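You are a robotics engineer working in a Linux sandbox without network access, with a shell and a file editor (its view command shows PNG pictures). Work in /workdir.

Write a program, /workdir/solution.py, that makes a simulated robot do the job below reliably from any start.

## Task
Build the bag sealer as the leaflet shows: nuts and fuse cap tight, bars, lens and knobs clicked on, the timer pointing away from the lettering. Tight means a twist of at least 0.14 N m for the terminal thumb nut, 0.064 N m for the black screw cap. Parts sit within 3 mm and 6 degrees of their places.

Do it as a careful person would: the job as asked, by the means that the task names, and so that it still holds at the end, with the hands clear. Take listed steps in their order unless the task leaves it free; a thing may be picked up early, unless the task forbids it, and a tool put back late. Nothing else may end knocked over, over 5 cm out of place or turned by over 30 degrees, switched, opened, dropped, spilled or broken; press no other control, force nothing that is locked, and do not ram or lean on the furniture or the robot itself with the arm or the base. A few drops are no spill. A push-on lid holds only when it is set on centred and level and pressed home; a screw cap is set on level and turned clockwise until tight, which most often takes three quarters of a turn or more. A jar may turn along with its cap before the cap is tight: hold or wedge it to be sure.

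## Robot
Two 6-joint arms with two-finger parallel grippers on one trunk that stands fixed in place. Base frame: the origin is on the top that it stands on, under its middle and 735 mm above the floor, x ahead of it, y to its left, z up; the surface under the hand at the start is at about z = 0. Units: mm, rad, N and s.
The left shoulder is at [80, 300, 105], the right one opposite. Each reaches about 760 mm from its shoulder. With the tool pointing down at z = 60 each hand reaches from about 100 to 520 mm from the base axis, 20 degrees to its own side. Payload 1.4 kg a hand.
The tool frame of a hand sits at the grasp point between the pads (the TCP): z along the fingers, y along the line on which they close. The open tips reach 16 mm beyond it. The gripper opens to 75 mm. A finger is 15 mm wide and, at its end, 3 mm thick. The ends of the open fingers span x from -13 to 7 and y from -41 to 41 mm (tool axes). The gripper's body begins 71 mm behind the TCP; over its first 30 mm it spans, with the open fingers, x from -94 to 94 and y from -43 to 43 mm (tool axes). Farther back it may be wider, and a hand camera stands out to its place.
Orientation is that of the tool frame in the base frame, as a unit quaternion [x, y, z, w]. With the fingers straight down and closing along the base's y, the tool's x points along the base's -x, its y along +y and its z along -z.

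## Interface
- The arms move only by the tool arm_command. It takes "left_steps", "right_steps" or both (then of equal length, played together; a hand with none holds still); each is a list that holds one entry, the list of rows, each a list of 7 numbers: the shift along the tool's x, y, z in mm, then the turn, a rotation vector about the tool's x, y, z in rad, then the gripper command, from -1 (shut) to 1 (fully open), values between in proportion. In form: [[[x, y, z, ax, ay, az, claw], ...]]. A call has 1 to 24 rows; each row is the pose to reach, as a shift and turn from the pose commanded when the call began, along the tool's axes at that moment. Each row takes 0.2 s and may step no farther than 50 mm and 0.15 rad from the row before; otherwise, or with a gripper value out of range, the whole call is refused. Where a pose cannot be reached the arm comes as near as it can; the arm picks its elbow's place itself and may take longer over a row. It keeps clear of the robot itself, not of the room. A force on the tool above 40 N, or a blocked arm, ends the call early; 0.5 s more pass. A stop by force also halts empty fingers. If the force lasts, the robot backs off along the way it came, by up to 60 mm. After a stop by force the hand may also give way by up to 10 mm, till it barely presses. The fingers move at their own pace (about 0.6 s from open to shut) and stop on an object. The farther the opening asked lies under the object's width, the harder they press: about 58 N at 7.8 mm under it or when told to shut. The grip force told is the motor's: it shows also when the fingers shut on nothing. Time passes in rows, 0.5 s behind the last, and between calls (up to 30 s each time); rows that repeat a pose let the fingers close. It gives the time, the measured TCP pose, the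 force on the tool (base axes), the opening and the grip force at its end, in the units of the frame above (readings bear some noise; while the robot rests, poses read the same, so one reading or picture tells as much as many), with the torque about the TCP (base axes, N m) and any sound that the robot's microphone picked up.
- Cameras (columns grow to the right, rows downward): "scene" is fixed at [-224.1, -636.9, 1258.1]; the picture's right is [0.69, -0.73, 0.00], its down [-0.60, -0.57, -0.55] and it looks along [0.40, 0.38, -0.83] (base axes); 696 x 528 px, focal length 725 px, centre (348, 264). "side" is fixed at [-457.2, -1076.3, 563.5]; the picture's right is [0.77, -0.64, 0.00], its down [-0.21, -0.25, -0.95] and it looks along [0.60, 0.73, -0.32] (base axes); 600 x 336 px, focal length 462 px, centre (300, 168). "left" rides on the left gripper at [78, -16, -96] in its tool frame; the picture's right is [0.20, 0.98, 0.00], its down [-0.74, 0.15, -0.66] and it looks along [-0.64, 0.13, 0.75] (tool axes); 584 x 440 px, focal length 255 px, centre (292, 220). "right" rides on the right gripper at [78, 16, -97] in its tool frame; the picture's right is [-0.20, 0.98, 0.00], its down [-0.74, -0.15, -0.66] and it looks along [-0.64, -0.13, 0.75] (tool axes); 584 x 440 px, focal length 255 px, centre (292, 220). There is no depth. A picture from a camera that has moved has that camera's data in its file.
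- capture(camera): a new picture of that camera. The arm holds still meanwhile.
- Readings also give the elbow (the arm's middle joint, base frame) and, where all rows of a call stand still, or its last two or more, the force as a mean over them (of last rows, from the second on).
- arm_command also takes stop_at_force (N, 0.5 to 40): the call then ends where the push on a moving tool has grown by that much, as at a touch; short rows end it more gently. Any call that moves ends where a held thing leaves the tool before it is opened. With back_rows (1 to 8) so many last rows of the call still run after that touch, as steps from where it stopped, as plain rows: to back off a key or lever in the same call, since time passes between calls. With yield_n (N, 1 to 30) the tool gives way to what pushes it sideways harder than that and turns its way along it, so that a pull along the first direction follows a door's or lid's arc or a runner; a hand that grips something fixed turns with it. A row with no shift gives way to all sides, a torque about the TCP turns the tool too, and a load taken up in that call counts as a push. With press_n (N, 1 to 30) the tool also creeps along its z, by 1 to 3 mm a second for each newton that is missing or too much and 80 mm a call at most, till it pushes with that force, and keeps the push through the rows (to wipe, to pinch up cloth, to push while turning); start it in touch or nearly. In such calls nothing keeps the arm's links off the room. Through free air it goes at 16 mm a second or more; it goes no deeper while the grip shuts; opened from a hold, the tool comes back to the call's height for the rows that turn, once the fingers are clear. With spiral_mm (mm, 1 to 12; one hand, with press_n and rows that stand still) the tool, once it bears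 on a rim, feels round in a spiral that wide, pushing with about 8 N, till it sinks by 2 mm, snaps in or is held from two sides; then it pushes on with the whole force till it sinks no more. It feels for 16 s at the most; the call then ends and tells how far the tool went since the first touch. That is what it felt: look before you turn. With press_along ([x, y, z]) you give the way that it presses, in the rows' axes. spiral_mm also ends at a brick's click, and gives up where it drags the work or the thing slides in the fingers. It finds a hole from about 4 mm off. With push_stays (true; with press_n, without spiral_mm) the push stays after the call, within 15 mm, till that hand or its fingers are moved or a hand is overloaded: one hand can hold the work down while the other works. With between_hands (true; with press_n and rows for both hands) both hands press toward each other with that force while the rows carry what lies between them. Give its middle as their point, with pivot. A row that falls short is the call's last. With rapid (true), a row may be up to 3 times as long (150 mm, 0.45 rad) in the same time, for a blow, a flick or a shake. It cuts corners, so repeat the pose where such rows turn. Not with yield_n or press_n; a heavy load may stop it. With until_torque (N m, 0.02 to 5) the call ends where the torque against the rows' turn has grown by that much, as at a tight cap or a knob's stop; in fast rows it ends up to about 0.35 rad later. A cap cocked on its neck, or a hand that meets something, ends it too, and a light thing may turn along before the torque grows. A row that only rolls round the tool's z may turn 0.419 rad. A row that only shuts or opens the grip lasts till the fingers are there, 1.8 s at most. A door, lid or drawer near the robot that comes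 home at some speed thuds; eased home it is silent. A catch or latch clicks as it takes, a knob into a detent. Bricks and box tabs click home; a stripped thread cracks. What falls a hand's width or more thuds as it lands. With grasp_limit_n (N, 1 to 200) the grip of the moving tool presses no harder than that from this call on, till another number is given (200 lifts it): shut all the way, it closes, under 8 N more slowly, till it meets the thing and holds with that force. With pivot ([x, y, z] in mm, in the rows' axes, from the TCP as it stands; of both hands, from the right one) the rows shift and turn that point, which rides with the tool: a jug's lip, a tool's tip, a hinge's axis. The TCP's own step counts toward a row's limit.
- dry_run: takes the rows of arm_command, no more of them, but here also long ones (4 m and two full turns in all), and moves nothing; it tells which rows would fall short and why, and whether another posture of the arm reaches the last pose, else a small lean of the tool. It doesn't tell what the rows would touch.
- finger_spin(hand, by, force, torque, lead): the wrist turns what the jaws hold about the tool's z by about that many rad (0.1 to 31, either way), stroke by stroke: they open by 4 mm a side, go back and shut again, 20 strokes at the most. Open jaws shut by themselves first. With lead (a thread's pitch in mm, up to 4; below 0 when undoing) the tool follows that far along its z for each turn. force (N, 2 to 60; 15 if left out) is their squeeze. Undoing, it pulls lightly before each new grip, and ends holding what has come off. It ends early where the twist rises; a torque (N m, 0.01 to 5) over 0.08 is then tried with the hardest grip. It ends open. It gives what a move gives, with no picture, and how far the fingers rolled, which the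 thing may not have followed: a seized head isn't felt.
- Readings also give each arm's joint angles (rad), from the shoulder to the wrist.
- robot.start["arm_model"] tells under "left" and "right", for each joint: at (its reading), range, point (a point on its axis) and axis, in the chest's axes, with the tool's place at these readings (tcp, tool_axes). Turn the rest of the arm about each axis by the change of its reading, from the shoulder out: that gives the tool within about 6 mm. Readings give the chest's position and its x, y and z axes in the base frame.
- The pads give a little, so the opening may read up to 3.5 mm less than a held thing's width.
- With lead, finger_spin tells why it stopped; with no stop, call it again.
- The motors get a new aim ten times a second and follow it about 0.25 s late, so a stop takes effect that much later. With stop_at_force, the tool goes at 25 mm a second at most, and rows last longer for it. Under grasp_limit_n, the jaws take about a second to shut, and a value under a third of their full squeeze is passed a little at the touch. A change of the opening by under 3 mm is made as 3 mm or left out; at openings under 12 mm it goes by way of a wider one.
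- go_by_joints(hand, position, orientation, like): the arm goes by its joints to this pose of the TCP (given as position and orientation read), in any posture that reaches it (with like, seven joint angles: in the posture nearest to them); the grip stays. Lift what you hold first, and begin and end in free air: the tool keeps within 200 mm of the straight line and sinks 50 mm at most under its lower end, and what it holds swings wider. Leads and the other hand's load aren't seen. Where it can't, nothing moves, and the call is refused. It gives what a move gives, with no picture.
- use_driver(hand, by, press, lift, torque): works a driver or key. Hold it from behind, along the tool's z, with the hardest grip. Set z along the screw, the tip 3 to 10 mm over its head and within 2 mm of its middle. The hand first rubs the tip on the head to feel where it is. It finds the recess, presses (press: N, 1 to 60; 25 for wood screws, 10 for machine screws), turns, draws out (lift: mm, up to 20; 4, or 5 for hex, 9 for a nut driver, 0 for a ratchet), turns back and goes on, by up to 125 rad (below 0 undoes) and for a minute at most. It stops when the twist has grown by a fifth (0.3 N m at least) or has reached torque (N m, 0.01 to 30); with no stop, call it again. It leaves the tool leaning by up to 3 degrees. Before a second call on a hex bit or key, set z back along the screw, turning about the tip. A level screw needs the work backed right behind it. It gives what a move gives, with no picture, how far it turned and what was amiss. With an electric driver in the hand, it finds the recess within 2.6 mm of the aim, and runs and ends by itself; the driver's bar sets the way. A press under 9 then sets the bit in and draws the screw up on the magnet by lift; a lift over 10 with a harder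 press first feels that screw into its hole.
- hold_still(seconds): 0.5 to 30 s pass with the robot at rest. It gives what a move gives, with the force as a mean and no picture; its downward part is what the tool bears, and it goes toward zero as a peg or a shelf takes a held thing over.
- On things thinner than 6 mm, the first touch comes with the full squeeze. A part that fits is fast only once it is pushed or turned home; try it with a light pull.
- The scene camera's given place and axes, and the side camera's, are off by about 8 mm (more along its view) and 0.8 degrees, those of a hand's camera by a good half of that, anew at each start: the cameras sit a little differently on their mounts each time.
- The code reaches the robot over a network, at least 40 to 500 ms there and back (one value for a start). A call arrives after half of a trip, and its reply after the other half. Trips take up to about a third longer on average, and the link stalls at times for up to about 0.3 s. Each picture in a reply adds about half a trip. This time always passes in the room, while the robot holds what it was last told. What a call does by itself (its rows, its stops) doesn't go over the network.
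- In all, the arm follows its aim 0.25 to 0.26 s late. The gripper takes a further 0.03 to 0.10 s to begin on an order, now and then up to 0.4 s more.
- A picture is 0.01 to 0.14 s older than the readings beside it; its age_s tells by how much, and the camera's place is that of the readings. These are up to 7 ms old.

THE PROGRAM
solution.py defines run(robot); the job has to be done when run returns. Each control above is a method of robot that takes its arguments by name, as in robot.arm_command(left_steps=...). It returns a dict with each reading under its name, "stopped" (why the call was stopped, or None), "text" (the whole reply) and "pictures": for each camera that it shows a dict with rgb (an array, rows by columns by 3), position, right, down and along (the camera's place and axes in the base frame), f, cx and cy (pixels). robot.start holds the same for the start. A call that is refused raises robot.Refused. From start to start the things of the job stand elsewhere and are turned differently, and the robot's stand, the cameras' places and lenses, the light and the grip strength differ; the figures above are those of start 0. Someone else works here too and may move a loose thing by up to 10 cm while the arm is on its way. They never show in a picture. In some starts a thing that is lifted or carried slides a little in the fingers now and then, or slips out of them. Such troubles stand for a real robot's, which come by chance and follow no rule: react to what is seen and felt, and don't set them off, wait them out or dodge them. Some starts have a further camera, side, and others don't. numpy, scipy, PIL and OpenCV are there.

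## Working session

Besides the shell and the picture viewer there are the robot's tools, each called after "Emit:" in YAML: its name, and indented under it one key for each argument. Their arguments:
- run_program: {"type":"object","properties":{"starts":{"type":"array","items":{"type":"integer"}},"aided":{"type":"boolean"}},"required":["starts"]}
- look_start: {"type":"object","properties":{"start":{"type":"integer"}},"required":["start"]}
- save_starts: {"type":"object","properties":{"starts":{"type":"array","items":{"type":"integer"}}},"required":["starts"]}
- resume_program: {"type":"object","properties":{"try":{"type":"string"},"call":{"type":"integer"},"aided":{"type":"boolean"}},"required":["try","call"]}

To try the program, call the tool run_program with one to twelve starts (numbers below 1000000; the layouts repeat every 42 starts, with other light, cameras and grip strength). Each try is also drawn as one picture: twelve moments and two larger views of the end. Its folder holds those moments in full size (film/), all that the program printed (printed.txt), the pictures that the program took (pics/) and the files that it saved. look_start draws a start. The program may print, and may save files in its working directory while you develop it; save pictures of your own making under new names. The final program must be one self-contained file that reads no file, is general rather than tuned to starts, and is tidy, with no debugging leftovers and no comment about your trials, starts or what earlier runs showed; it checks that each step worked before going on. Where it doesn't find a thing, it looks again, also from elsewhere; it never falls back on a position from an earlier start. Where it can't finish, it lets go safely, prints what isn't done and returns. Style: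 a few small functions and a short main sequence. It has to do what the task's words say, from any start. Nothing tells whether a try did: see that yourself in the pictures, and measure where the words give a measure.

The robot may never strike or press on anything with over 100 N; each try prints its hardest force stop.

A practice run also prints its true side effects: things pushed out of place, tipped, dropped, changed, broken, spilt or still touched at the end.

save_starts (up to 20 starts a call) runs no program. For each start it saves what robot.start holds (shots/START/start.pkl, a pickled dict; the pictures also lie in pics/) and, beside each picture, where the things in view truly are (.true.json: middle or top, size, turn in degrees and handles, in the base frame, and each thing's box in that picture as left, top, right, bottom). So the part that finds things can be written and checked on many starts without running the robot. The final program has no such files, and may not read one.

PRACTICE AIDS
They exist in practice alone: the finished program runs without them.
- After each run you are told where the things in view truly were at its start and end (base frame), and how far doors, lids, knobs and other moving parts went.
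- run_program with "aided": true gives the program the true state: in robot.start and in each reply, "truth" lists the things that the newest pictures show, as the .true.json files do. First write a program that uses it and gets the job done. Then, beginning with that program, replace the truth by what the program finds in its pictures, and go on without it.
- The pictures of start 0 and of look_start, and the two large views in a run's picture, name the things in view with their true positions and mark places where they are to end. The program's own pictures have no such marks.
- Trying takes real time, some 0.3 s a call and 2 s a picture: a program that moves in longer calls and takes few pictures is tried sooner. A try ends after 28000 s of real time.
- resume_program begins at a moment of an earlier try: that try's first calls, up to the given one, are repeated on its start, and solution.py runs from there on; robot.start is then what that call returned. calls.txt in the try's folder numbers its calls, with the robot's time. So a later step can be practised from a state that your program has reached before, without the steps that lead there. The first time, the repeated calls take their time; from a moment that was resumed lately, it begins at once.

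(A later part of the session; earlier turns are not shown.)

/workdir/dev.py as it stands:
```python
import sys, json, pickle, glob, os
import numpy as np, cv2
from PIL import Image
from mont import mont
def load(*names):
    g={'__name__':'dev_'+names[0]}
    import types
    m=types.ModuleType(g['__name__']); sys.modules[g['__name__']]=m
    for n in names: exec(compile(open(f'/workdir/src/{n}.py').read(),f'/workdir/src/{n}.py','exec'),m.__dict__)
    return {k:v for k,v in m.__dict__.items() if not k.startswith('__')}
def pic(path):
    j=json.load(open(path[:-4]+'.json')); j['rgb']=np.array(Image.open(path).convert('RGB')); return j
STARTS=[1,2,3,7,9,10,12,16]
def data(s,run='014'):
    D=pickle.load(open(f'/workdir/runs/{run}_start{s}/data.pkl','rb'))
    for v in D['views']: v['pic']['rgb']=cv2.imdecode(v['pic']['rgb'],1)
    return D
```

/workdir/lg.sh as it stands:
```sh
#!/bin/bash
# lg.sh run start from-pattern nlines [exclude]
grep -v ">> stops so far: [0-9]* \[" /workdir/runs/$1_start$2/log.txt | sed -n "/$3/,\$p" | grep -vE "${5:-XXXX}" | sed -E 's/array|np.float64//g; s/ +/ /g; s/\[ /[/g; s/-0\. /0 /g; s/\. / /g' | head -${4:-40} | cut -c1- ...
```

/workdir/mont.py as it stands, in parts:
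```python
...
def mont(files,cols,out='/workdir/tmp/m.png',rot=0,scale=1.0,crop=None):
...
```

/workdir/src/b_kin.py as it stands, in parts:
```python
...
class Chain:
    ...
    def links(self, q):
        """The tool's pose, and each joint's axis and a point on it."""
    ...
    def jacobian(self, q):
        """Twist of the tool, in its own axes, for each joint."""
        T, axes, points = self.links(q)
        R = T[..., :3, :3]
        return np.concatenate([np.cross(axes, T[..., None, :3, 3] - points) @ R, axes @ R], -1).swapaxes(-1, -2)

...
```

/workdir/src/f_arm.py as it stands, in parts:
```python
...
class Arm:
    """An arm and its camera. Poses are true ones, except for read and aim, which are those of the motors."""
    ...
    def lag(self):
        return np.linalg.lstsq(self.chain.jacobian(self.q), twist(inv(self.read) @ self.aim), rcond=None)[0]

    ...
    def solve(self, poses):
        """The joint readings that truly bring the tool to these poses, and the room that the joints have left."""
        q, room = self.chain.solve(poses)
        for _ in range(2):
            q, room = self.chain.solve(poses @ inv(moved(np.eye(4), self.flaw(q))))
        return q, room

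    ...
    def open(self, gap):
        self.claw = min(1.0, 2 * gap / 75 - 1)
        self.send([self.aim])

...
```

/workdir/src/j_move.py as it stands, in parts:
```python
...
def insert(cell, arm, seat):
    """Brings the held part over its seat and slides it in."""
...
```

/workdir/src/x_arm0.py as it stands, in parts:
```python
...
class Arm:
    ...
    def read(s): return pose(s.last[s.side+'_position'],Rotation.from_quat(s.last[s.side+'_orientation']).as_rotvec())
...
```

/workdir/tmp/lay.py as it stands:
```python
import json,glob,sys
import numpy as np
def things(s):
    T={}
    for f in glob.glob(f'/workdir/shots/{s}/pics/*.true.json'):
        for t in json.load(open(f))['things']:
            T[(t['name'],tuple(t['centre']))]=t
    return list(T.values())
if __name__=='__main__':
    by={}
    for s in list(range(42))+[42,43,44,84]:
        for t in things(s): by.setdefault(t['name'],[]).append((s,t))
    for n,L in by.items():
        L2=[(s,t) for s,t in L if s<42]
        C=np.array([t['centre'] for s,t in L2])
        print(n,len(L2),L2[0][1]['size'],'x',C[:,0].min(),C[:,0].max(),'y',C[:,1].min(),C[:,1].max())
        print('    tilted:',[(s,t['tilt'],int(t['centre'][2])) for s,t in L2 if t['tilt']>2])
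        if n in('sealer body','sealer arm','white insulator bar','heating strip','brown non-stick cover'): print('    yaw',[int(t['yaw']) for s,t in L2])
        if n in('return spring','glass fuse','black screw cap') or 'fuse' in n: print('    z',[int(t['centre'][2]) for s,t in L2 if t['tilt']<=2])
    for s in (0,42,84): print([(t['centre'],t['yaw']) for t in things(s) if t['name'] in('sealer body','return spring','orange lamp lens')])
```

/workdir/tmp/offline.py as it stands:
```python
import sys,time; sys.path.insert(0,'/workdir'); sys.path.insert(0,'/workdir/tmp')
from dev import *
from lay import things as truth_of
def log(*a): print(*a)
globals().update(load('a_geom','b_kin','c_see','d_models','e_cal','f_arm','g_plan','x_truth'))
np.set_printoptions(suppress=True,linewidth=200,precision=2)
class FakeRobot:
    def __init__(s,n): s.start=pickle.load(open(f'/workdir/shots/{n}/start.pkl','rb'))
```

```bash
cd /workdir && cat > tmp/fr1.py <<'EOF'
import pickle,numpy as np,sys
np.set_printoptions(suppress=True,linewidth=200,precision=0)
f=lambda v:' '.join('%4.0f'%x for x in v)
for s in (0,1):
    R=pickle.load(open(f'/workdir/runs/022_start{s}/rec.pkl','rb'))
    for side in ('left','right'):
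        print(s,side,'  bias | friction(after 20 step) | fr (after big)')
        for k in range(9):
            L=[r for r in R if r['side']==side and r['k']==k]; sg=np.sign(L[0]['d']); lag=np.array([r['aim0']+r['d']-r['q'] for r in L])*1000
            print(k,f((lag[2]+lag[9])/2),'|',f(sg*(lag[2]-lag[9])/2),'|',f(sg*(lag[0]-lag[7])/2))
R=pickle.load(open(f'/workdir/runs/022_start0/rec.pkl','rb'))
for k in (0,6):
    L=[r for r in R if r['side']=='left' and r['k']==k]; sg=np.sign(L[0]['d']); print('signs',sg)
    for r in L: print('%3.0f'%(r['d'][0]*sg[0]*1000),'lag',f(sg*(r['aim0']+r['d']-r['q'])*1000),' moved',' '.join('%5.1f'%x for x in sg*(r['q']-r['q0'])*1000))
EOF
python3 tmp/fr1.py
```

```text
0 left   bias | friction(after 20 step) | fr (after big)
0   -3   -6    4   -4   -1   -2 |    5   23   20   19   14   15 |    5   17   21   19   12   16
1   -1    0   -1   -3   -1    2 |    5    8   17   15   12   17 |    8   13   17   16   13   15
2   -1    0   -3   -3    1    0 |    5   18   19   18   11   14 |    4   10   22   20   10   19
3   -1    2  -10    0    1    1 |    8   19   20   18   13   14 |    7   19   22   17   14   12
4   -1   -1   -6   -2    2    1 |    7   23   18   16   13   14 |    5   23   13   16   11   15
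5   -5   -2   -6   -0   -1   -4 |    8   23   15   22   11   14 |    7   30   23   16   13   15
6   -2    0   -8    2   -0    0 |    7   27   24   16   13   13 |    5   16   15   21   14   16
7    0   -5    0   -2    1   -1 |    4   30   18   21   13   13 |    3   29   16   20   12   18
8    5    1   -6   -1    5    1 |    7   14   23   16   12   14 |    9   12   14   29   10   12
0 right   bias | friction(after 20 step) | fr (after big)
0   -1   -4   -3    0    0    2 |   10   26   23   14   16   16 |    6   17   22   14   16   12
1    1   -0    0   -2    1    4 |   16   11   18   13   18   18 |   12    9   18   12   17   17
2    2   -4   -2    0   -0    2 |    8   16   21   16   17   14 |   12   14   17   13   19   17
3   -2  -10    7   -2   -1   -2 |    9   22   16   11   16   17 |    8   18   21    8   15   15
4   -2   -8    3   -2   -1   -1 |    7   27   12   17   18   12 |   10   30    5   18   15   17
5   -2   -4   -6   -1   -1   -2 |    9   28   26   19   18   18 |    7   23   26   22   15   15
6   -2   -3   -7    2    0    2 |    7   25   22   19   19   16 |    5   17   19   18   15   16
7   -0   -7    3   -5    1   -2 |   10   30   23   21   16   18 |    9   28   18   15   19   14
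8    2   -3    3   -7    1    1 |   13   15   22   16   20   16 |    7   18   23   18   14   14
1 left   bias | friction(after 20 step) | fr (after big)
0   -2    0   -7    3   -3   -2 |    5   17   20    8   14    9 |    5   25    9   18   13   11
1   -2   -3   -2   -0   -3   -2 |    5   11   16   11   10   10 |    9   16   17   11   13    8
2    0   -4   -1   -1   -0   -1 |    5   19   20   10   13   13 |    5   18   15   12   11   11
3   -0   -3   -5    1   -1    4 |    6   21   11   13   11   12 |    4   18   13   13   11   10
4    0   -4   -7    3   -1    0 |    7   28   19   15   15   14 |    5   18   12   10   11   12
5    1   -1  -10    5    3   -1 |    5   27   19   13   11   13 |    5   30   21   11   11   13
6   -0   -4   -9    5    1   -1 |    4   30   20   17   13   15 |    4   22   19   18   12   12
7   -1   -5   -1   -2    2   -0 |    5   31   25   23    9   10 |    3   22   18   18   13   12
8    0   -2   -7    4    1    3 |    7   18   21   17   14   12 |    7   16   17   14   10   11
1 right   bias | friction(after 20 step) | fr (after big)
0   -1   -5    0   -3   -2   -1 |    5   24   14   15   15   12 |    5   19   10   17   13   10
1    0   -1   -3    2    0    2 |    8    9   19   13   13   13 |    3   13   17   13   11   15
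2   -1   -4   -2    1   -0    0 |    9   15   17   13   11   11 |    5   18   15   13   13   14
3   -1   -5   -2   -0   -4   -3 |    7   23   18   15   13   11 |    8   23   19   12   13   13
4    2   -7   -0   -2    3    2 |    7   26   15   12   13   15 |    7   17   16   12   14   13
5    0   -5   -1   -2   -2    1 |    5   25   18   14   16    9 |    6   26   17   16    9   14
6   -0   -6    1   -6   -1   -1 |    6   28   19   21   13   12 |    6   29   21   17   17   16
7   -1   -2   -5    0   -3   -1 |    6   29   17   16   13   11 |    4   19   18   19   12   14
8    0   -1   -4   -3   -1   -1 |    4   12   23   12    9   13 |   10   13   16   16   16   10
signs [-1.  1. -1.  1.  1.  1.]
 40 lag    7    9   18   17   13   14  moved  35.5  -0.3   0.1   3.8  21.0  16.0
  0 lag    7    9   18   16   13   12  moved   0.5   0.3   0.7   0.4   0.1   2.1
 20 lag    7   17   16   15   13   14  moved  19.3  12.3  21.4  21.4  20.6  17.9
  3 lag   10   15   17   14    9   11  moved   0.8   4.8   2.1   3.8   6.4   5.4
  3 lag    8   19   20   16   12   15  moved   4.9  -0.9  -0.0   0.7  -0.2  -0.5
  3 lag   10   11   12   10   10   10  moved   0.7  10.7  10.6   9.0   5.2   7.5
  3 lag    9   15   16   16   12   11  moved   4.3  -1.1  -0.8  -2.3   1.2   1.9
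-75 lag   -2  -25  -23  -21  -10  -19  moved -63.9 -34.7 -35.5 -38.2 -52.7 -44.3
 -0 lag   -2  -25  -22  -19  -10  -18  moved  -0.2  -0.7  -1.3  -2.5  -0.7  -1.7
-20 lag   -2  -29  -25  -22  -15  -17  moved -19.9 -15.1 -17.3 -16.5 -14.9 -20.4
 -3 lag   -5  -30  -20  -17  -12  -13  moved  -0.8  -2.4  -7.9  -7.9  -5.5  -7.7
 -3 lag   -4  -26  -17  -18  -12  -15  moved  -3.5  -6.8  -5.9  -2.3  -2.9  -0.1
 -3 lag   -5  -28  -18  -18  -13  -16  moved  -1.5  -0.8  -2.2  -2.8  -2.6  -2.1
 -3 lag   -5  -32  -22  -22  -14  -18  moved  -3.2   0.6   1.1   1.2  -1.8  -1.1
signs [-1. -1.  1.  1. -1. -1.]
 40 lag    6    8    4   21   13   14  moved  26.3   4.9  51.9 -18.1  14.9  53.0
  0 lag    6    8    3   20   11   13  moved   0.3  -0.2   0.7   0.8   2.6   1.5
 20 lag    9   27   17   18   13   13  moved  17.5   0.9   6.2  22.0  17.6  19.7
  3 lag   10   28    5   21   13   14  moved   1.2   2.1  14.7   0.7   2.8   2.6
  3 lag    9   25   -1   26   14   13  moved   4.8   5.4   9.6  -1.8   2.1   4.1
  3 lag    6   27    2   24   12    8  moved   5.6   1.3  -0.5   4.5   5.6   7.8
  3 lag    8   25   -2   27   12    9  moved   0.9   5.3   6.7  -0.4   2.8   2.0
-75 lag   -4  -25  -25  -20  -16  -17  moved -62.4 -25.6 -51.2 -27.4 -47.6 -48.9
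 -0 lag   -5  -25  -26  -17  -17  -17  moved   0.7   0.6   0.9  -2.7   1.4   0.1
-20 lag   -5  -28  -32  -14  -13  -14  moved -20.6 -17.4 -14.4 -23.0 -23.9 -23.7
 -3 lag   -7  -28  -30  -17  -14  -15  moved  -0.3  -2.7  -5.0  -0.1  -1.7  -1.7
 -3 lag   -8  -24  -22  -19  -16  -16  moved  -2.6  -6.7 -10.5  -1.0  -1.7  -1.8
 -3 lag   -6  -26  -25  -20  -14  -10  moved  -5.1  -0.9  -0.3  -2.5  -5.1  -9.5
 -3 lag   -9  -25  -23  -24  -17  -13  moved  -0.1  -4.4  -5.4   1.0  -0.0  -0.0
```

```bash
cd /workdir && cat > tmp/fr2.py <<'EOF'
exec(open('/workdir/tmp/offline.py').read())
sys.modules['dev_a_geom'].heard=lambda a:None
K=np.array([80,80,80,10,10,10])*1000.
rows=[]
for s in (0,1):
    RB=FakeRobot(s); R=pickle.load(open(f'/workdir/runs/022_start{s}/rec.pkl','rb'))
    for side in ('left','right'):
        arm=Arm(RB,side); out=[]
        for k in range(9):
            L=[r for r in R if r['side']==side and r['k']==k]; E=[]
            for r in L:
                lag=r['aim0']+r['d']-r['q']; w=np.linalg.solve(arm.chain.jacobian(r['q']).T,K*lag); E.append(np.array(r['F'])+r['read'][:3,:3]@w[:3])
            out.append('%.1f±%.1f'%(np.mean(E,0)[2],np.std(E,0)[2]))
            T,ax,pt=arm.chain.links(L[0]['q']); sg=np.sign(L[0]['d']); lag=np.array([r['aim0']+r['d']-r['q'] for r in L])*1000
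            lever=abs((np.cross(Z,pt[4]-pt)*ax).sum(1))
            rows.append((lever,lag[2:7].mean(0)*sg,-lag[9:14].mean(0)*sg,sg,s*2+(side=='right')))
        print(s,side,*out)
lever,a,b,sg,who=map(np.array,zip(*rows)); fr=(a+b)/2; bias=(a-b)/2*sg
for j in range(6):
    A=np.c_[np.ones(len(fr)),lever[:,j]/300 if j in(1,2,3) else lever[:,1]/300]
    c=np.linalg.lstsq(A,fr[:,j],rcond=None)[0]; cb=np.linalg.lstsq(A,bias[:,j],rcond=None)[0]
    print(j,'friction',c,'res %.1f'%np.std(fr[:,j]-A@c),'per arm',np.array([(fr[:,j]-A@c)[who==w].mean() for w in range(4)]),'bias',cb,'res %.1f'%np.std(bias[:,j]-A@cb),'lever',A[:9,1])
EOF
python3 tmp/fr2.py
```

```text
0 left -1.3±5.5 -0.3±4.0 0.7±3.5 1.5±4.2 3.0±2.4 2.6±4.2 3.2±2.3 0.7±3.4 1.3±2.4
0 right 1.1±6.7 -0.7±2.7 -0.1±3.6 -1.4±3.1 -0.9±1.9 1.4±7.3 0.8±4.6 -0.6±3.0 -0.7±4.3
1 left 1.0±2.2 0.6±3.6 0.9±3.0 1.1±2.2 1.9±4.7 1.7±4.3 1.4±3.8 0.4±2.5 1.1±2.9
1 right -0.2±1.7 0.2±3.6 0.3±2.5 0.3±3.0 -0.4±3.0 0.4±2.5 -0.0±2.8 0.9±3.5 0.4±3.1
0 friction [ 7.98 -0.37] res 1.8 per arm [-0.58  2.26 -1.65 -0.03] bias [ 1.8  -1.51] res 1.3 lever [1.25 0.73 0.97 1.3  1.39 1.48 1.5  1.6  0.91]
1 friction [-3.85 21.1 ] res 1.8 per arm [-1.11 -0.04  1.66 -0.51] bias [ 1.07 -3.62] res 2.0 lever [1.25 0.73 0.97 1.3  1.39 1.48 1.5  1.6  0.91]
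2 friction [ 2.01 15.23] res 2.7 per arm [-0.33  1.96 -0.26 -1.37] bias [ 17.19 -19.48] res 3.1 lever [0.99 0.96 0.98 0.97 1.   1.08 1.11 1.1  1.09]
3 friction [ 8.42 34.1 ] res 2.1 per arm [ 1.83  0.85 -1.82 -0.86] bias [-1.42  4.09] res 1.9 lever [0.16 0.12 0.14 0.13 0.16 0.24 0.27 0.28 0.26]
4 friction [12.54  0.52] res 2.0 per arm [-0.96  2.94 -1.27 -0.72] bias [-0.94  0.83] res 1.4 lever [1.25 0.73 0.97 1.3  1.39 1.48 1.5  1.6  0.91]
5 friction [13.04 -0.23] res 2.0 per arm [ 0.28  2.65 -1.77 -1.16] bias [ 1.81 -1.04] res 1.2 lever [1.25 0.73 0.97 1.3  1.39 1.48 1.5  1.6  0.91]
```

```bash
cd /workdir && cat sn.py; ls runs/020_start1 | grep -E "lever|pin|knob" | tr '\n' ' '
```

```text
import sys; sys.path.insert(0,'/workdir')
from dev import *
globals().update(load('a_geom','c_see','d_models','x_dev'))
def show(f,w=110,scale=2,plain=False):
    d=pickle.load(open(f,'rb')); rgb=cv2.imdecode(d['rgb'],1)[...,::-1]
    v=View(dict(rgb=rgb,f=254.9,cx=292,cy=220),np.ones(3),d['T'],[(fingers(d['gap'],.7),inv(d['mount']))]); v.rgb=rgb.astype(np.float32)
    items=[(SHAPES.get(n) or body_shape(),T) for n,T in d['items']]
    sh,T=items[0]; c=place(T,(sh.points.min(0)+sh.points.max(0))/2)
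    im=draw(v,[] if plain else items,scale,around(v,c,w),others=items); cv2.putText(im,f.split('/')[-2][-4:]+' '+f.split('/')[-1][:-4],(2,12),0,.45,(255,255,0)); return im
if __name__=='__main__':
    import argparse
    a=argparse.ArgumentParser(); a.add_argument('f',nargs='+'); a.add_argument('-c',type=int,default=4); a.add_argument('-w',type=int,default=100); a.add_argument('-s',type=int,default=2); a.add_argument('-p',action='store_true')
    a=a.parse_args(); mont([show(f,a.w,a.s,a.p) for f in a.f],a.c)
s089_p_lever.pkl s090_p_lever.pkl s091_p_lever.pkl s092_m_lever.pkl s093_m_lever.pkl s094_m_lever.pkl s095_m_lever.pkl s096_m_lever.pkl s097_m_lever.pkl s098_r_lever.pkl s099_p_pin.pkl s100_p_pin.pkl s101_p_pin.pkl s102_m_pin.pkl s103_m_pin.pkl s104_m_pin.pkl s105_m_pin.pkl s106_m_pin.pkl s107_m_pin.pkl s108_m_pin.pkl s109_m_pin.pkl s110_m_pin.pkl s111_m_pin.pkl s112_m_pin.pkl s113_p_knob.pkl s114_p_knob.pkl s115_p_knob.pkl s116_m_knob.pkl s117_m_knob.pkl s118_m_knob.pkl s119_m_knob.pkl s120_m_knob.pkl s121_r_knob.pkl 
```

```bash
cd /workdir/runs/020_start1 && python3 ../../sn.py s097* s098* s107* s112* s120* s121* -w 170 -s 1 -c 3 -p 2>&1 | tail -3; python3 - <<'EOF'
import sys; sys.path.insert(0,'/workdir')
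from sn import *
import glob
F=[glob.glob('/workdir/runs/020_start1/s%03d*'%k)[0] for k in (97,98,107,112,120,121)]
mont([cv2.resize(cv2.imdecode(pickle.load(open(f,'rb'))['rgb'],1)[::-1,::-1,::-1][90:],None,fx=1,fy=1) for f in F],2)
EOF
```

```text
    im=draw(v,[] if plain else items,scale,around(v,c,w),others=items); cv2.putText(im,f.split('/')[-2][-4:]+' '+f.split('/')[-1][:-4],(2,12),0,.45,(255,255,0)); return im
                                                                                       ~~~~~~~~~~~~^^^^
IndexError: list index out of range
```

View /workdir/tmp/m.png

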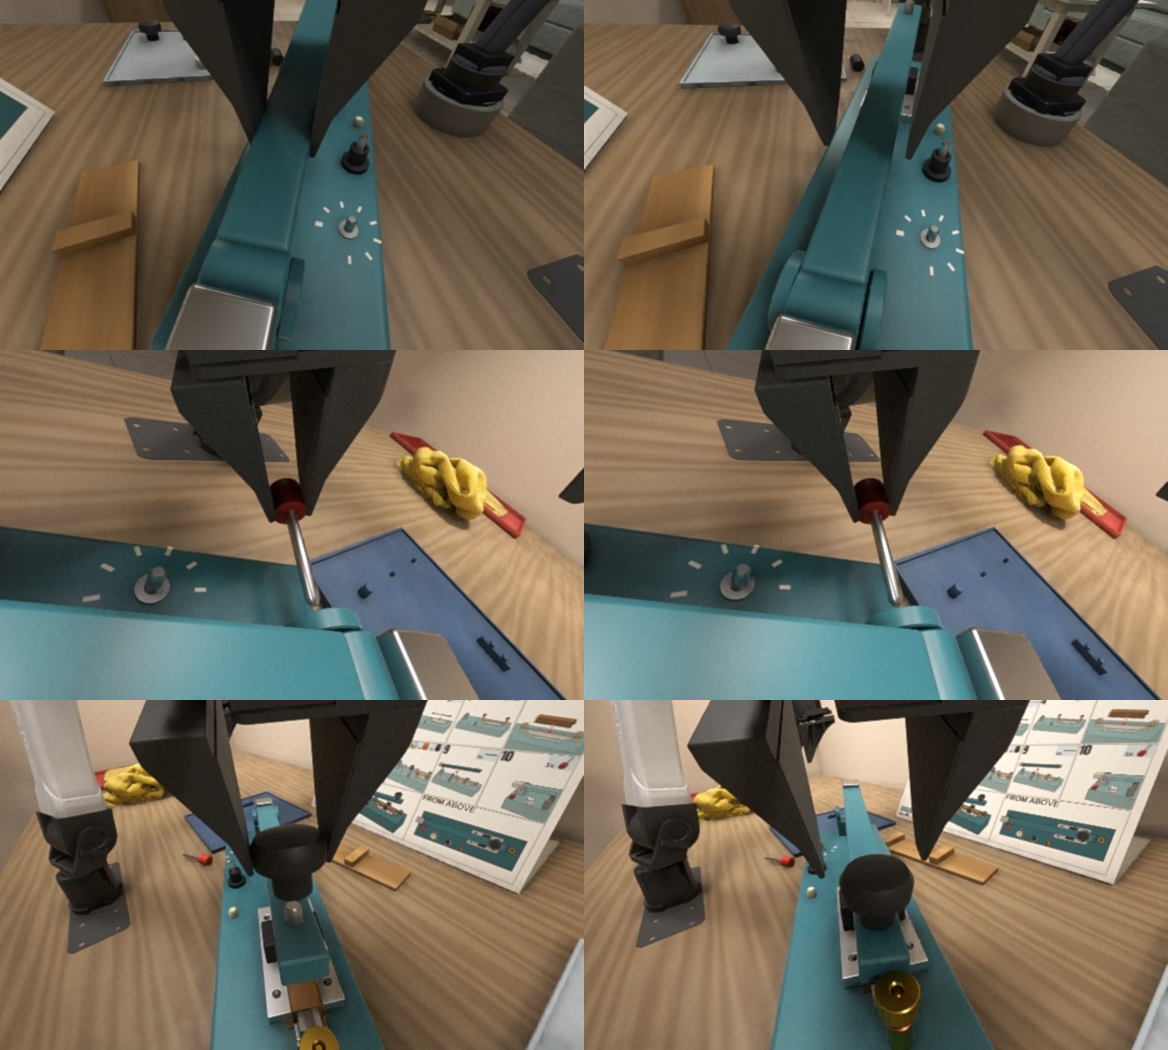

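```bash
cd /workdir
./lg.sh 020 5 "^== bar" 200 "locate|measure|see h[0-9][0-9]|miss" | grep -E "push|TROUBLE|>>" | head -24;  ./lg.sh 020 5 "^== timer" 8;  ./lg.sh 020 5 "^== lens" 200 | grep -E "TRUE|lined|lowered|TROUBLE|measure" | head -24
```

```text
 push 6 [-1.3 -0.1 2 ] tilt 0.2 yaw 0.2 F [1.8 -1.2 5.2] gap 8.9
 push 10 [-1.7 0 0.6] tilt 0.3 yaw -0.0 F [1.8 -0.5 9 ] gap 8.9
 push 14 [-2.5 0.3 -0.5] tilt 0.5 yaw -0.0 F [1.3 1 11.9] gap 8.9
 push 18 [-2.3 2.2 -1.9] tilt 0.8 yaw 0.1 F [1.6 -1.6 17.6] gap 8.9
 >> heard: snap ['heard']
 push 22 [-2.9 2.7 -4.5] tilt 1.2 yaw -0.0 F [-0.5 0.1 20 ] gap 8.9
 push 26 [-4 3.1 -6.6] tilt 1.4 yaw -0.0 F [2.1 -1.2 27.2] gap 8.9
 push 30 [-4.6 4.1 -11.5] tilt 2.1 yaw -0.0 F [-1.1 0.2 27.2] gap 8.9
 push 6 [-0.9 -0.9 1.8] tilt 0.6 yaw -0.2 F [-1.9 0.9 3.4] gap 8.9
 push 10 [0.1 0.9 0.6] tilt 0.8 yaw 0.1 F [-3.1 1.7 7.3] gap 8.9
 push 14 [-0.3 0.3 -0.1] tilt 0.9 yaw -0.1 F [-0.1 -0.8 11.3] gap 8.9
 push 18 [-0.3 0.2 -1.1] tilt 1.0 yaw 0.1 F [-4.2 1.5 15.3] gap 8.9
 >> heard: snap | stops so far: 1 ['heard', 'stops so far']
 push 22 [-1.4 0 -2.8] tilt 1.2 yaw 0.0 F [-1.2 0.7 19.5] gap 8.9
 push 26 [-2.6 0.8 -4.7] tilt 1.5 yaw 0.0 F [-4.6 2.5 22.7] gap 8.9
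 push 30 [-3.1 1.5 -9.2] tilt 2.1 yaw -0.1 F [1.7 -2.5 28.5] gap 8.9
TROUBLE the left arm has no free way
TROUBLE the fuse does not go in
TROUBLE the timer is not where it was
TROUBLE the lens does not go in
TROUBLE the right arm has no free way
TROUBLE no hand can get the pin to its place
 push 6 [-31.1 -1.9 -19.9] tilt 5.6 F [0.3 -0.2 2.3] gap 38.0
 push 10 [-51.6 -9.5 -42.8] tilt 10.8 F [1.1 -1.1 6.3] gap 38.0
== timer t 1825.4 cpu 56
plan timer left take 1.5 on 1.4 direct 3.0 spots 0 contact [0 0 11] tilt -30.0 inset 11
 see h40 [0.4] [-2.8 -2.1 -0.6 0.9 0 -1.1] miss [26.5 -0.2 26.7 1.4 -1.3 1.6]
 see h14 [0.4 0.2] [0 -4.5 0.5 0.6 -0.1 -0.6] miss [7.9 -7.3 -2.6 1.1 -0.5 -0.3]
TROUBLE the timer is not where it was
== lens t 1864.8 cpu 57
plan lens right take 1.4 on 2.7 direct 4.1 spots 0 contact [0 0 7.5] tilt 15.0 inset 11
 see h40 [0.7] [0.1 0.9 0.4 0 0.1 0 ] miss [-9.6 2.1 38.1 -0.4 0.5 0 ]
 measure 0.70 0.72 [-0.2 0 -0.7 -0.5 0.9 -0.1] 
 measure 0.72 0.72 [0 0 -1.1 -0.8 1.7 -0.1] 
 measure 0.72 0.73 [0.2 -0.1 -1.2 -0.6 1.4 -0.1] 
 measure 0.71 0.72 [0.2 -0.1 -1.3 -0.4 1.9 0 ] 
 measure 0.71 0.72 [0.2 -0.1 -1.3 -0.3 2 0 ] 
 measure 0.72 0.72 [0.2 -0.1 -1.3 -0.3 1.8 0 ] 
 lined [-1 -1.9 15.6] tilt 1.0 F [0.7 -1.3 -0.7] gap 14.9
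 lowered [-0.7 -1.5 15.2] tilt 1.0 F [0.6 -9.1 0.5] gap 14.9
 TRUE lens (([-0.3, -0.8, 1.9]), 6, (20.0))
 measure 0.72 0.73 [0.1 -0.1 -1.2 -0.2 2.1 0 ] 
 measure 0.72 0.73 [0.2 -0.1 -1.3 -0.2 2.1 0 ] 
 measure 0.72 0.73 [0.1 -0.1 -1.3 -0.1 2.3 0 ] 
 measure 0.72 0.73 [0.1 -0.1 -1.3 -0.2 2.4 0 ] 
 lined [-3.5 -1.6 22.8] tilt 1.6 F [1.3 4.3 7 ] gap 14.9
 lowered [-3.2 -1.8 21.7] tilt 1.6 F [2.5 -9.2 3.6] gap 14.9
 TRUE lens (([-0.3, -0.8, 1.9]), 9, (21.0))
 measure 0.72 0.73 [0.2 -0.1 -1.4 -0.2 2.6 0 ] 
 measure 0.72 0.73 [0.1 -0.1 -1.4 -0.1 2.5 0 ] 
 measure 0.72 0.73 [0.2 -0.1 -1.4 0 2.7 0 ] 
 measure 0.72 0.73 [0.2 -0.1 -1.4 0 2.6 0 ] 
 lined [-5.1 -2.5 24 ] tilt 1.8 F [0.7 -2 1.9] gap 14.9
 lowered [-3 -1.8 22.2] tilt 1.7 F [1.5 -10.4 4.8] gap 14.9
 TRUE lens (([-0.3, -0.8, 1.9]), 8, (21.0))
TROUBLE the lens does not go in
```

```bash
cd /workdir; cat mk.sh; wc -l src/*
```

```text
#!/bin/bash
cd /workdir/src; f=""; for n in a_geom b_kin c_see d_models e_cal f_arm g_plan h_cell i_find j_move x_log x_truth "$@"; do [ -f $n.py ] && f="$f $n.py"; done; cat $f > ../solution.py; python3 -m py_compile ../solution.py
   146 src/a_geom.py
    62 src/b_kin.py
   204 src/c_see.py
    93 src/d_models.py
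    42 src/e1.py
    10 src/e2.py
    27 src/e3.py
    36 src/e4.py
    23 src/e5.py
    29 src/e6.py
    15 src/e7.py
    15 src/e_cal.py
   178 src/f_arm.py
   194 src/g_plan.py
   137 src/h_cell.py
   198 src/i_find.py
   184 src/j_move.py
    25 src/x_arm0.py
    56 src/x_core.py
    53 src/x_dev.py
    20 src/x_filter.py
    17 src/x_log.py
    40 src/x_truth.py
    94 src/x_vis0.py
  1898 total
```

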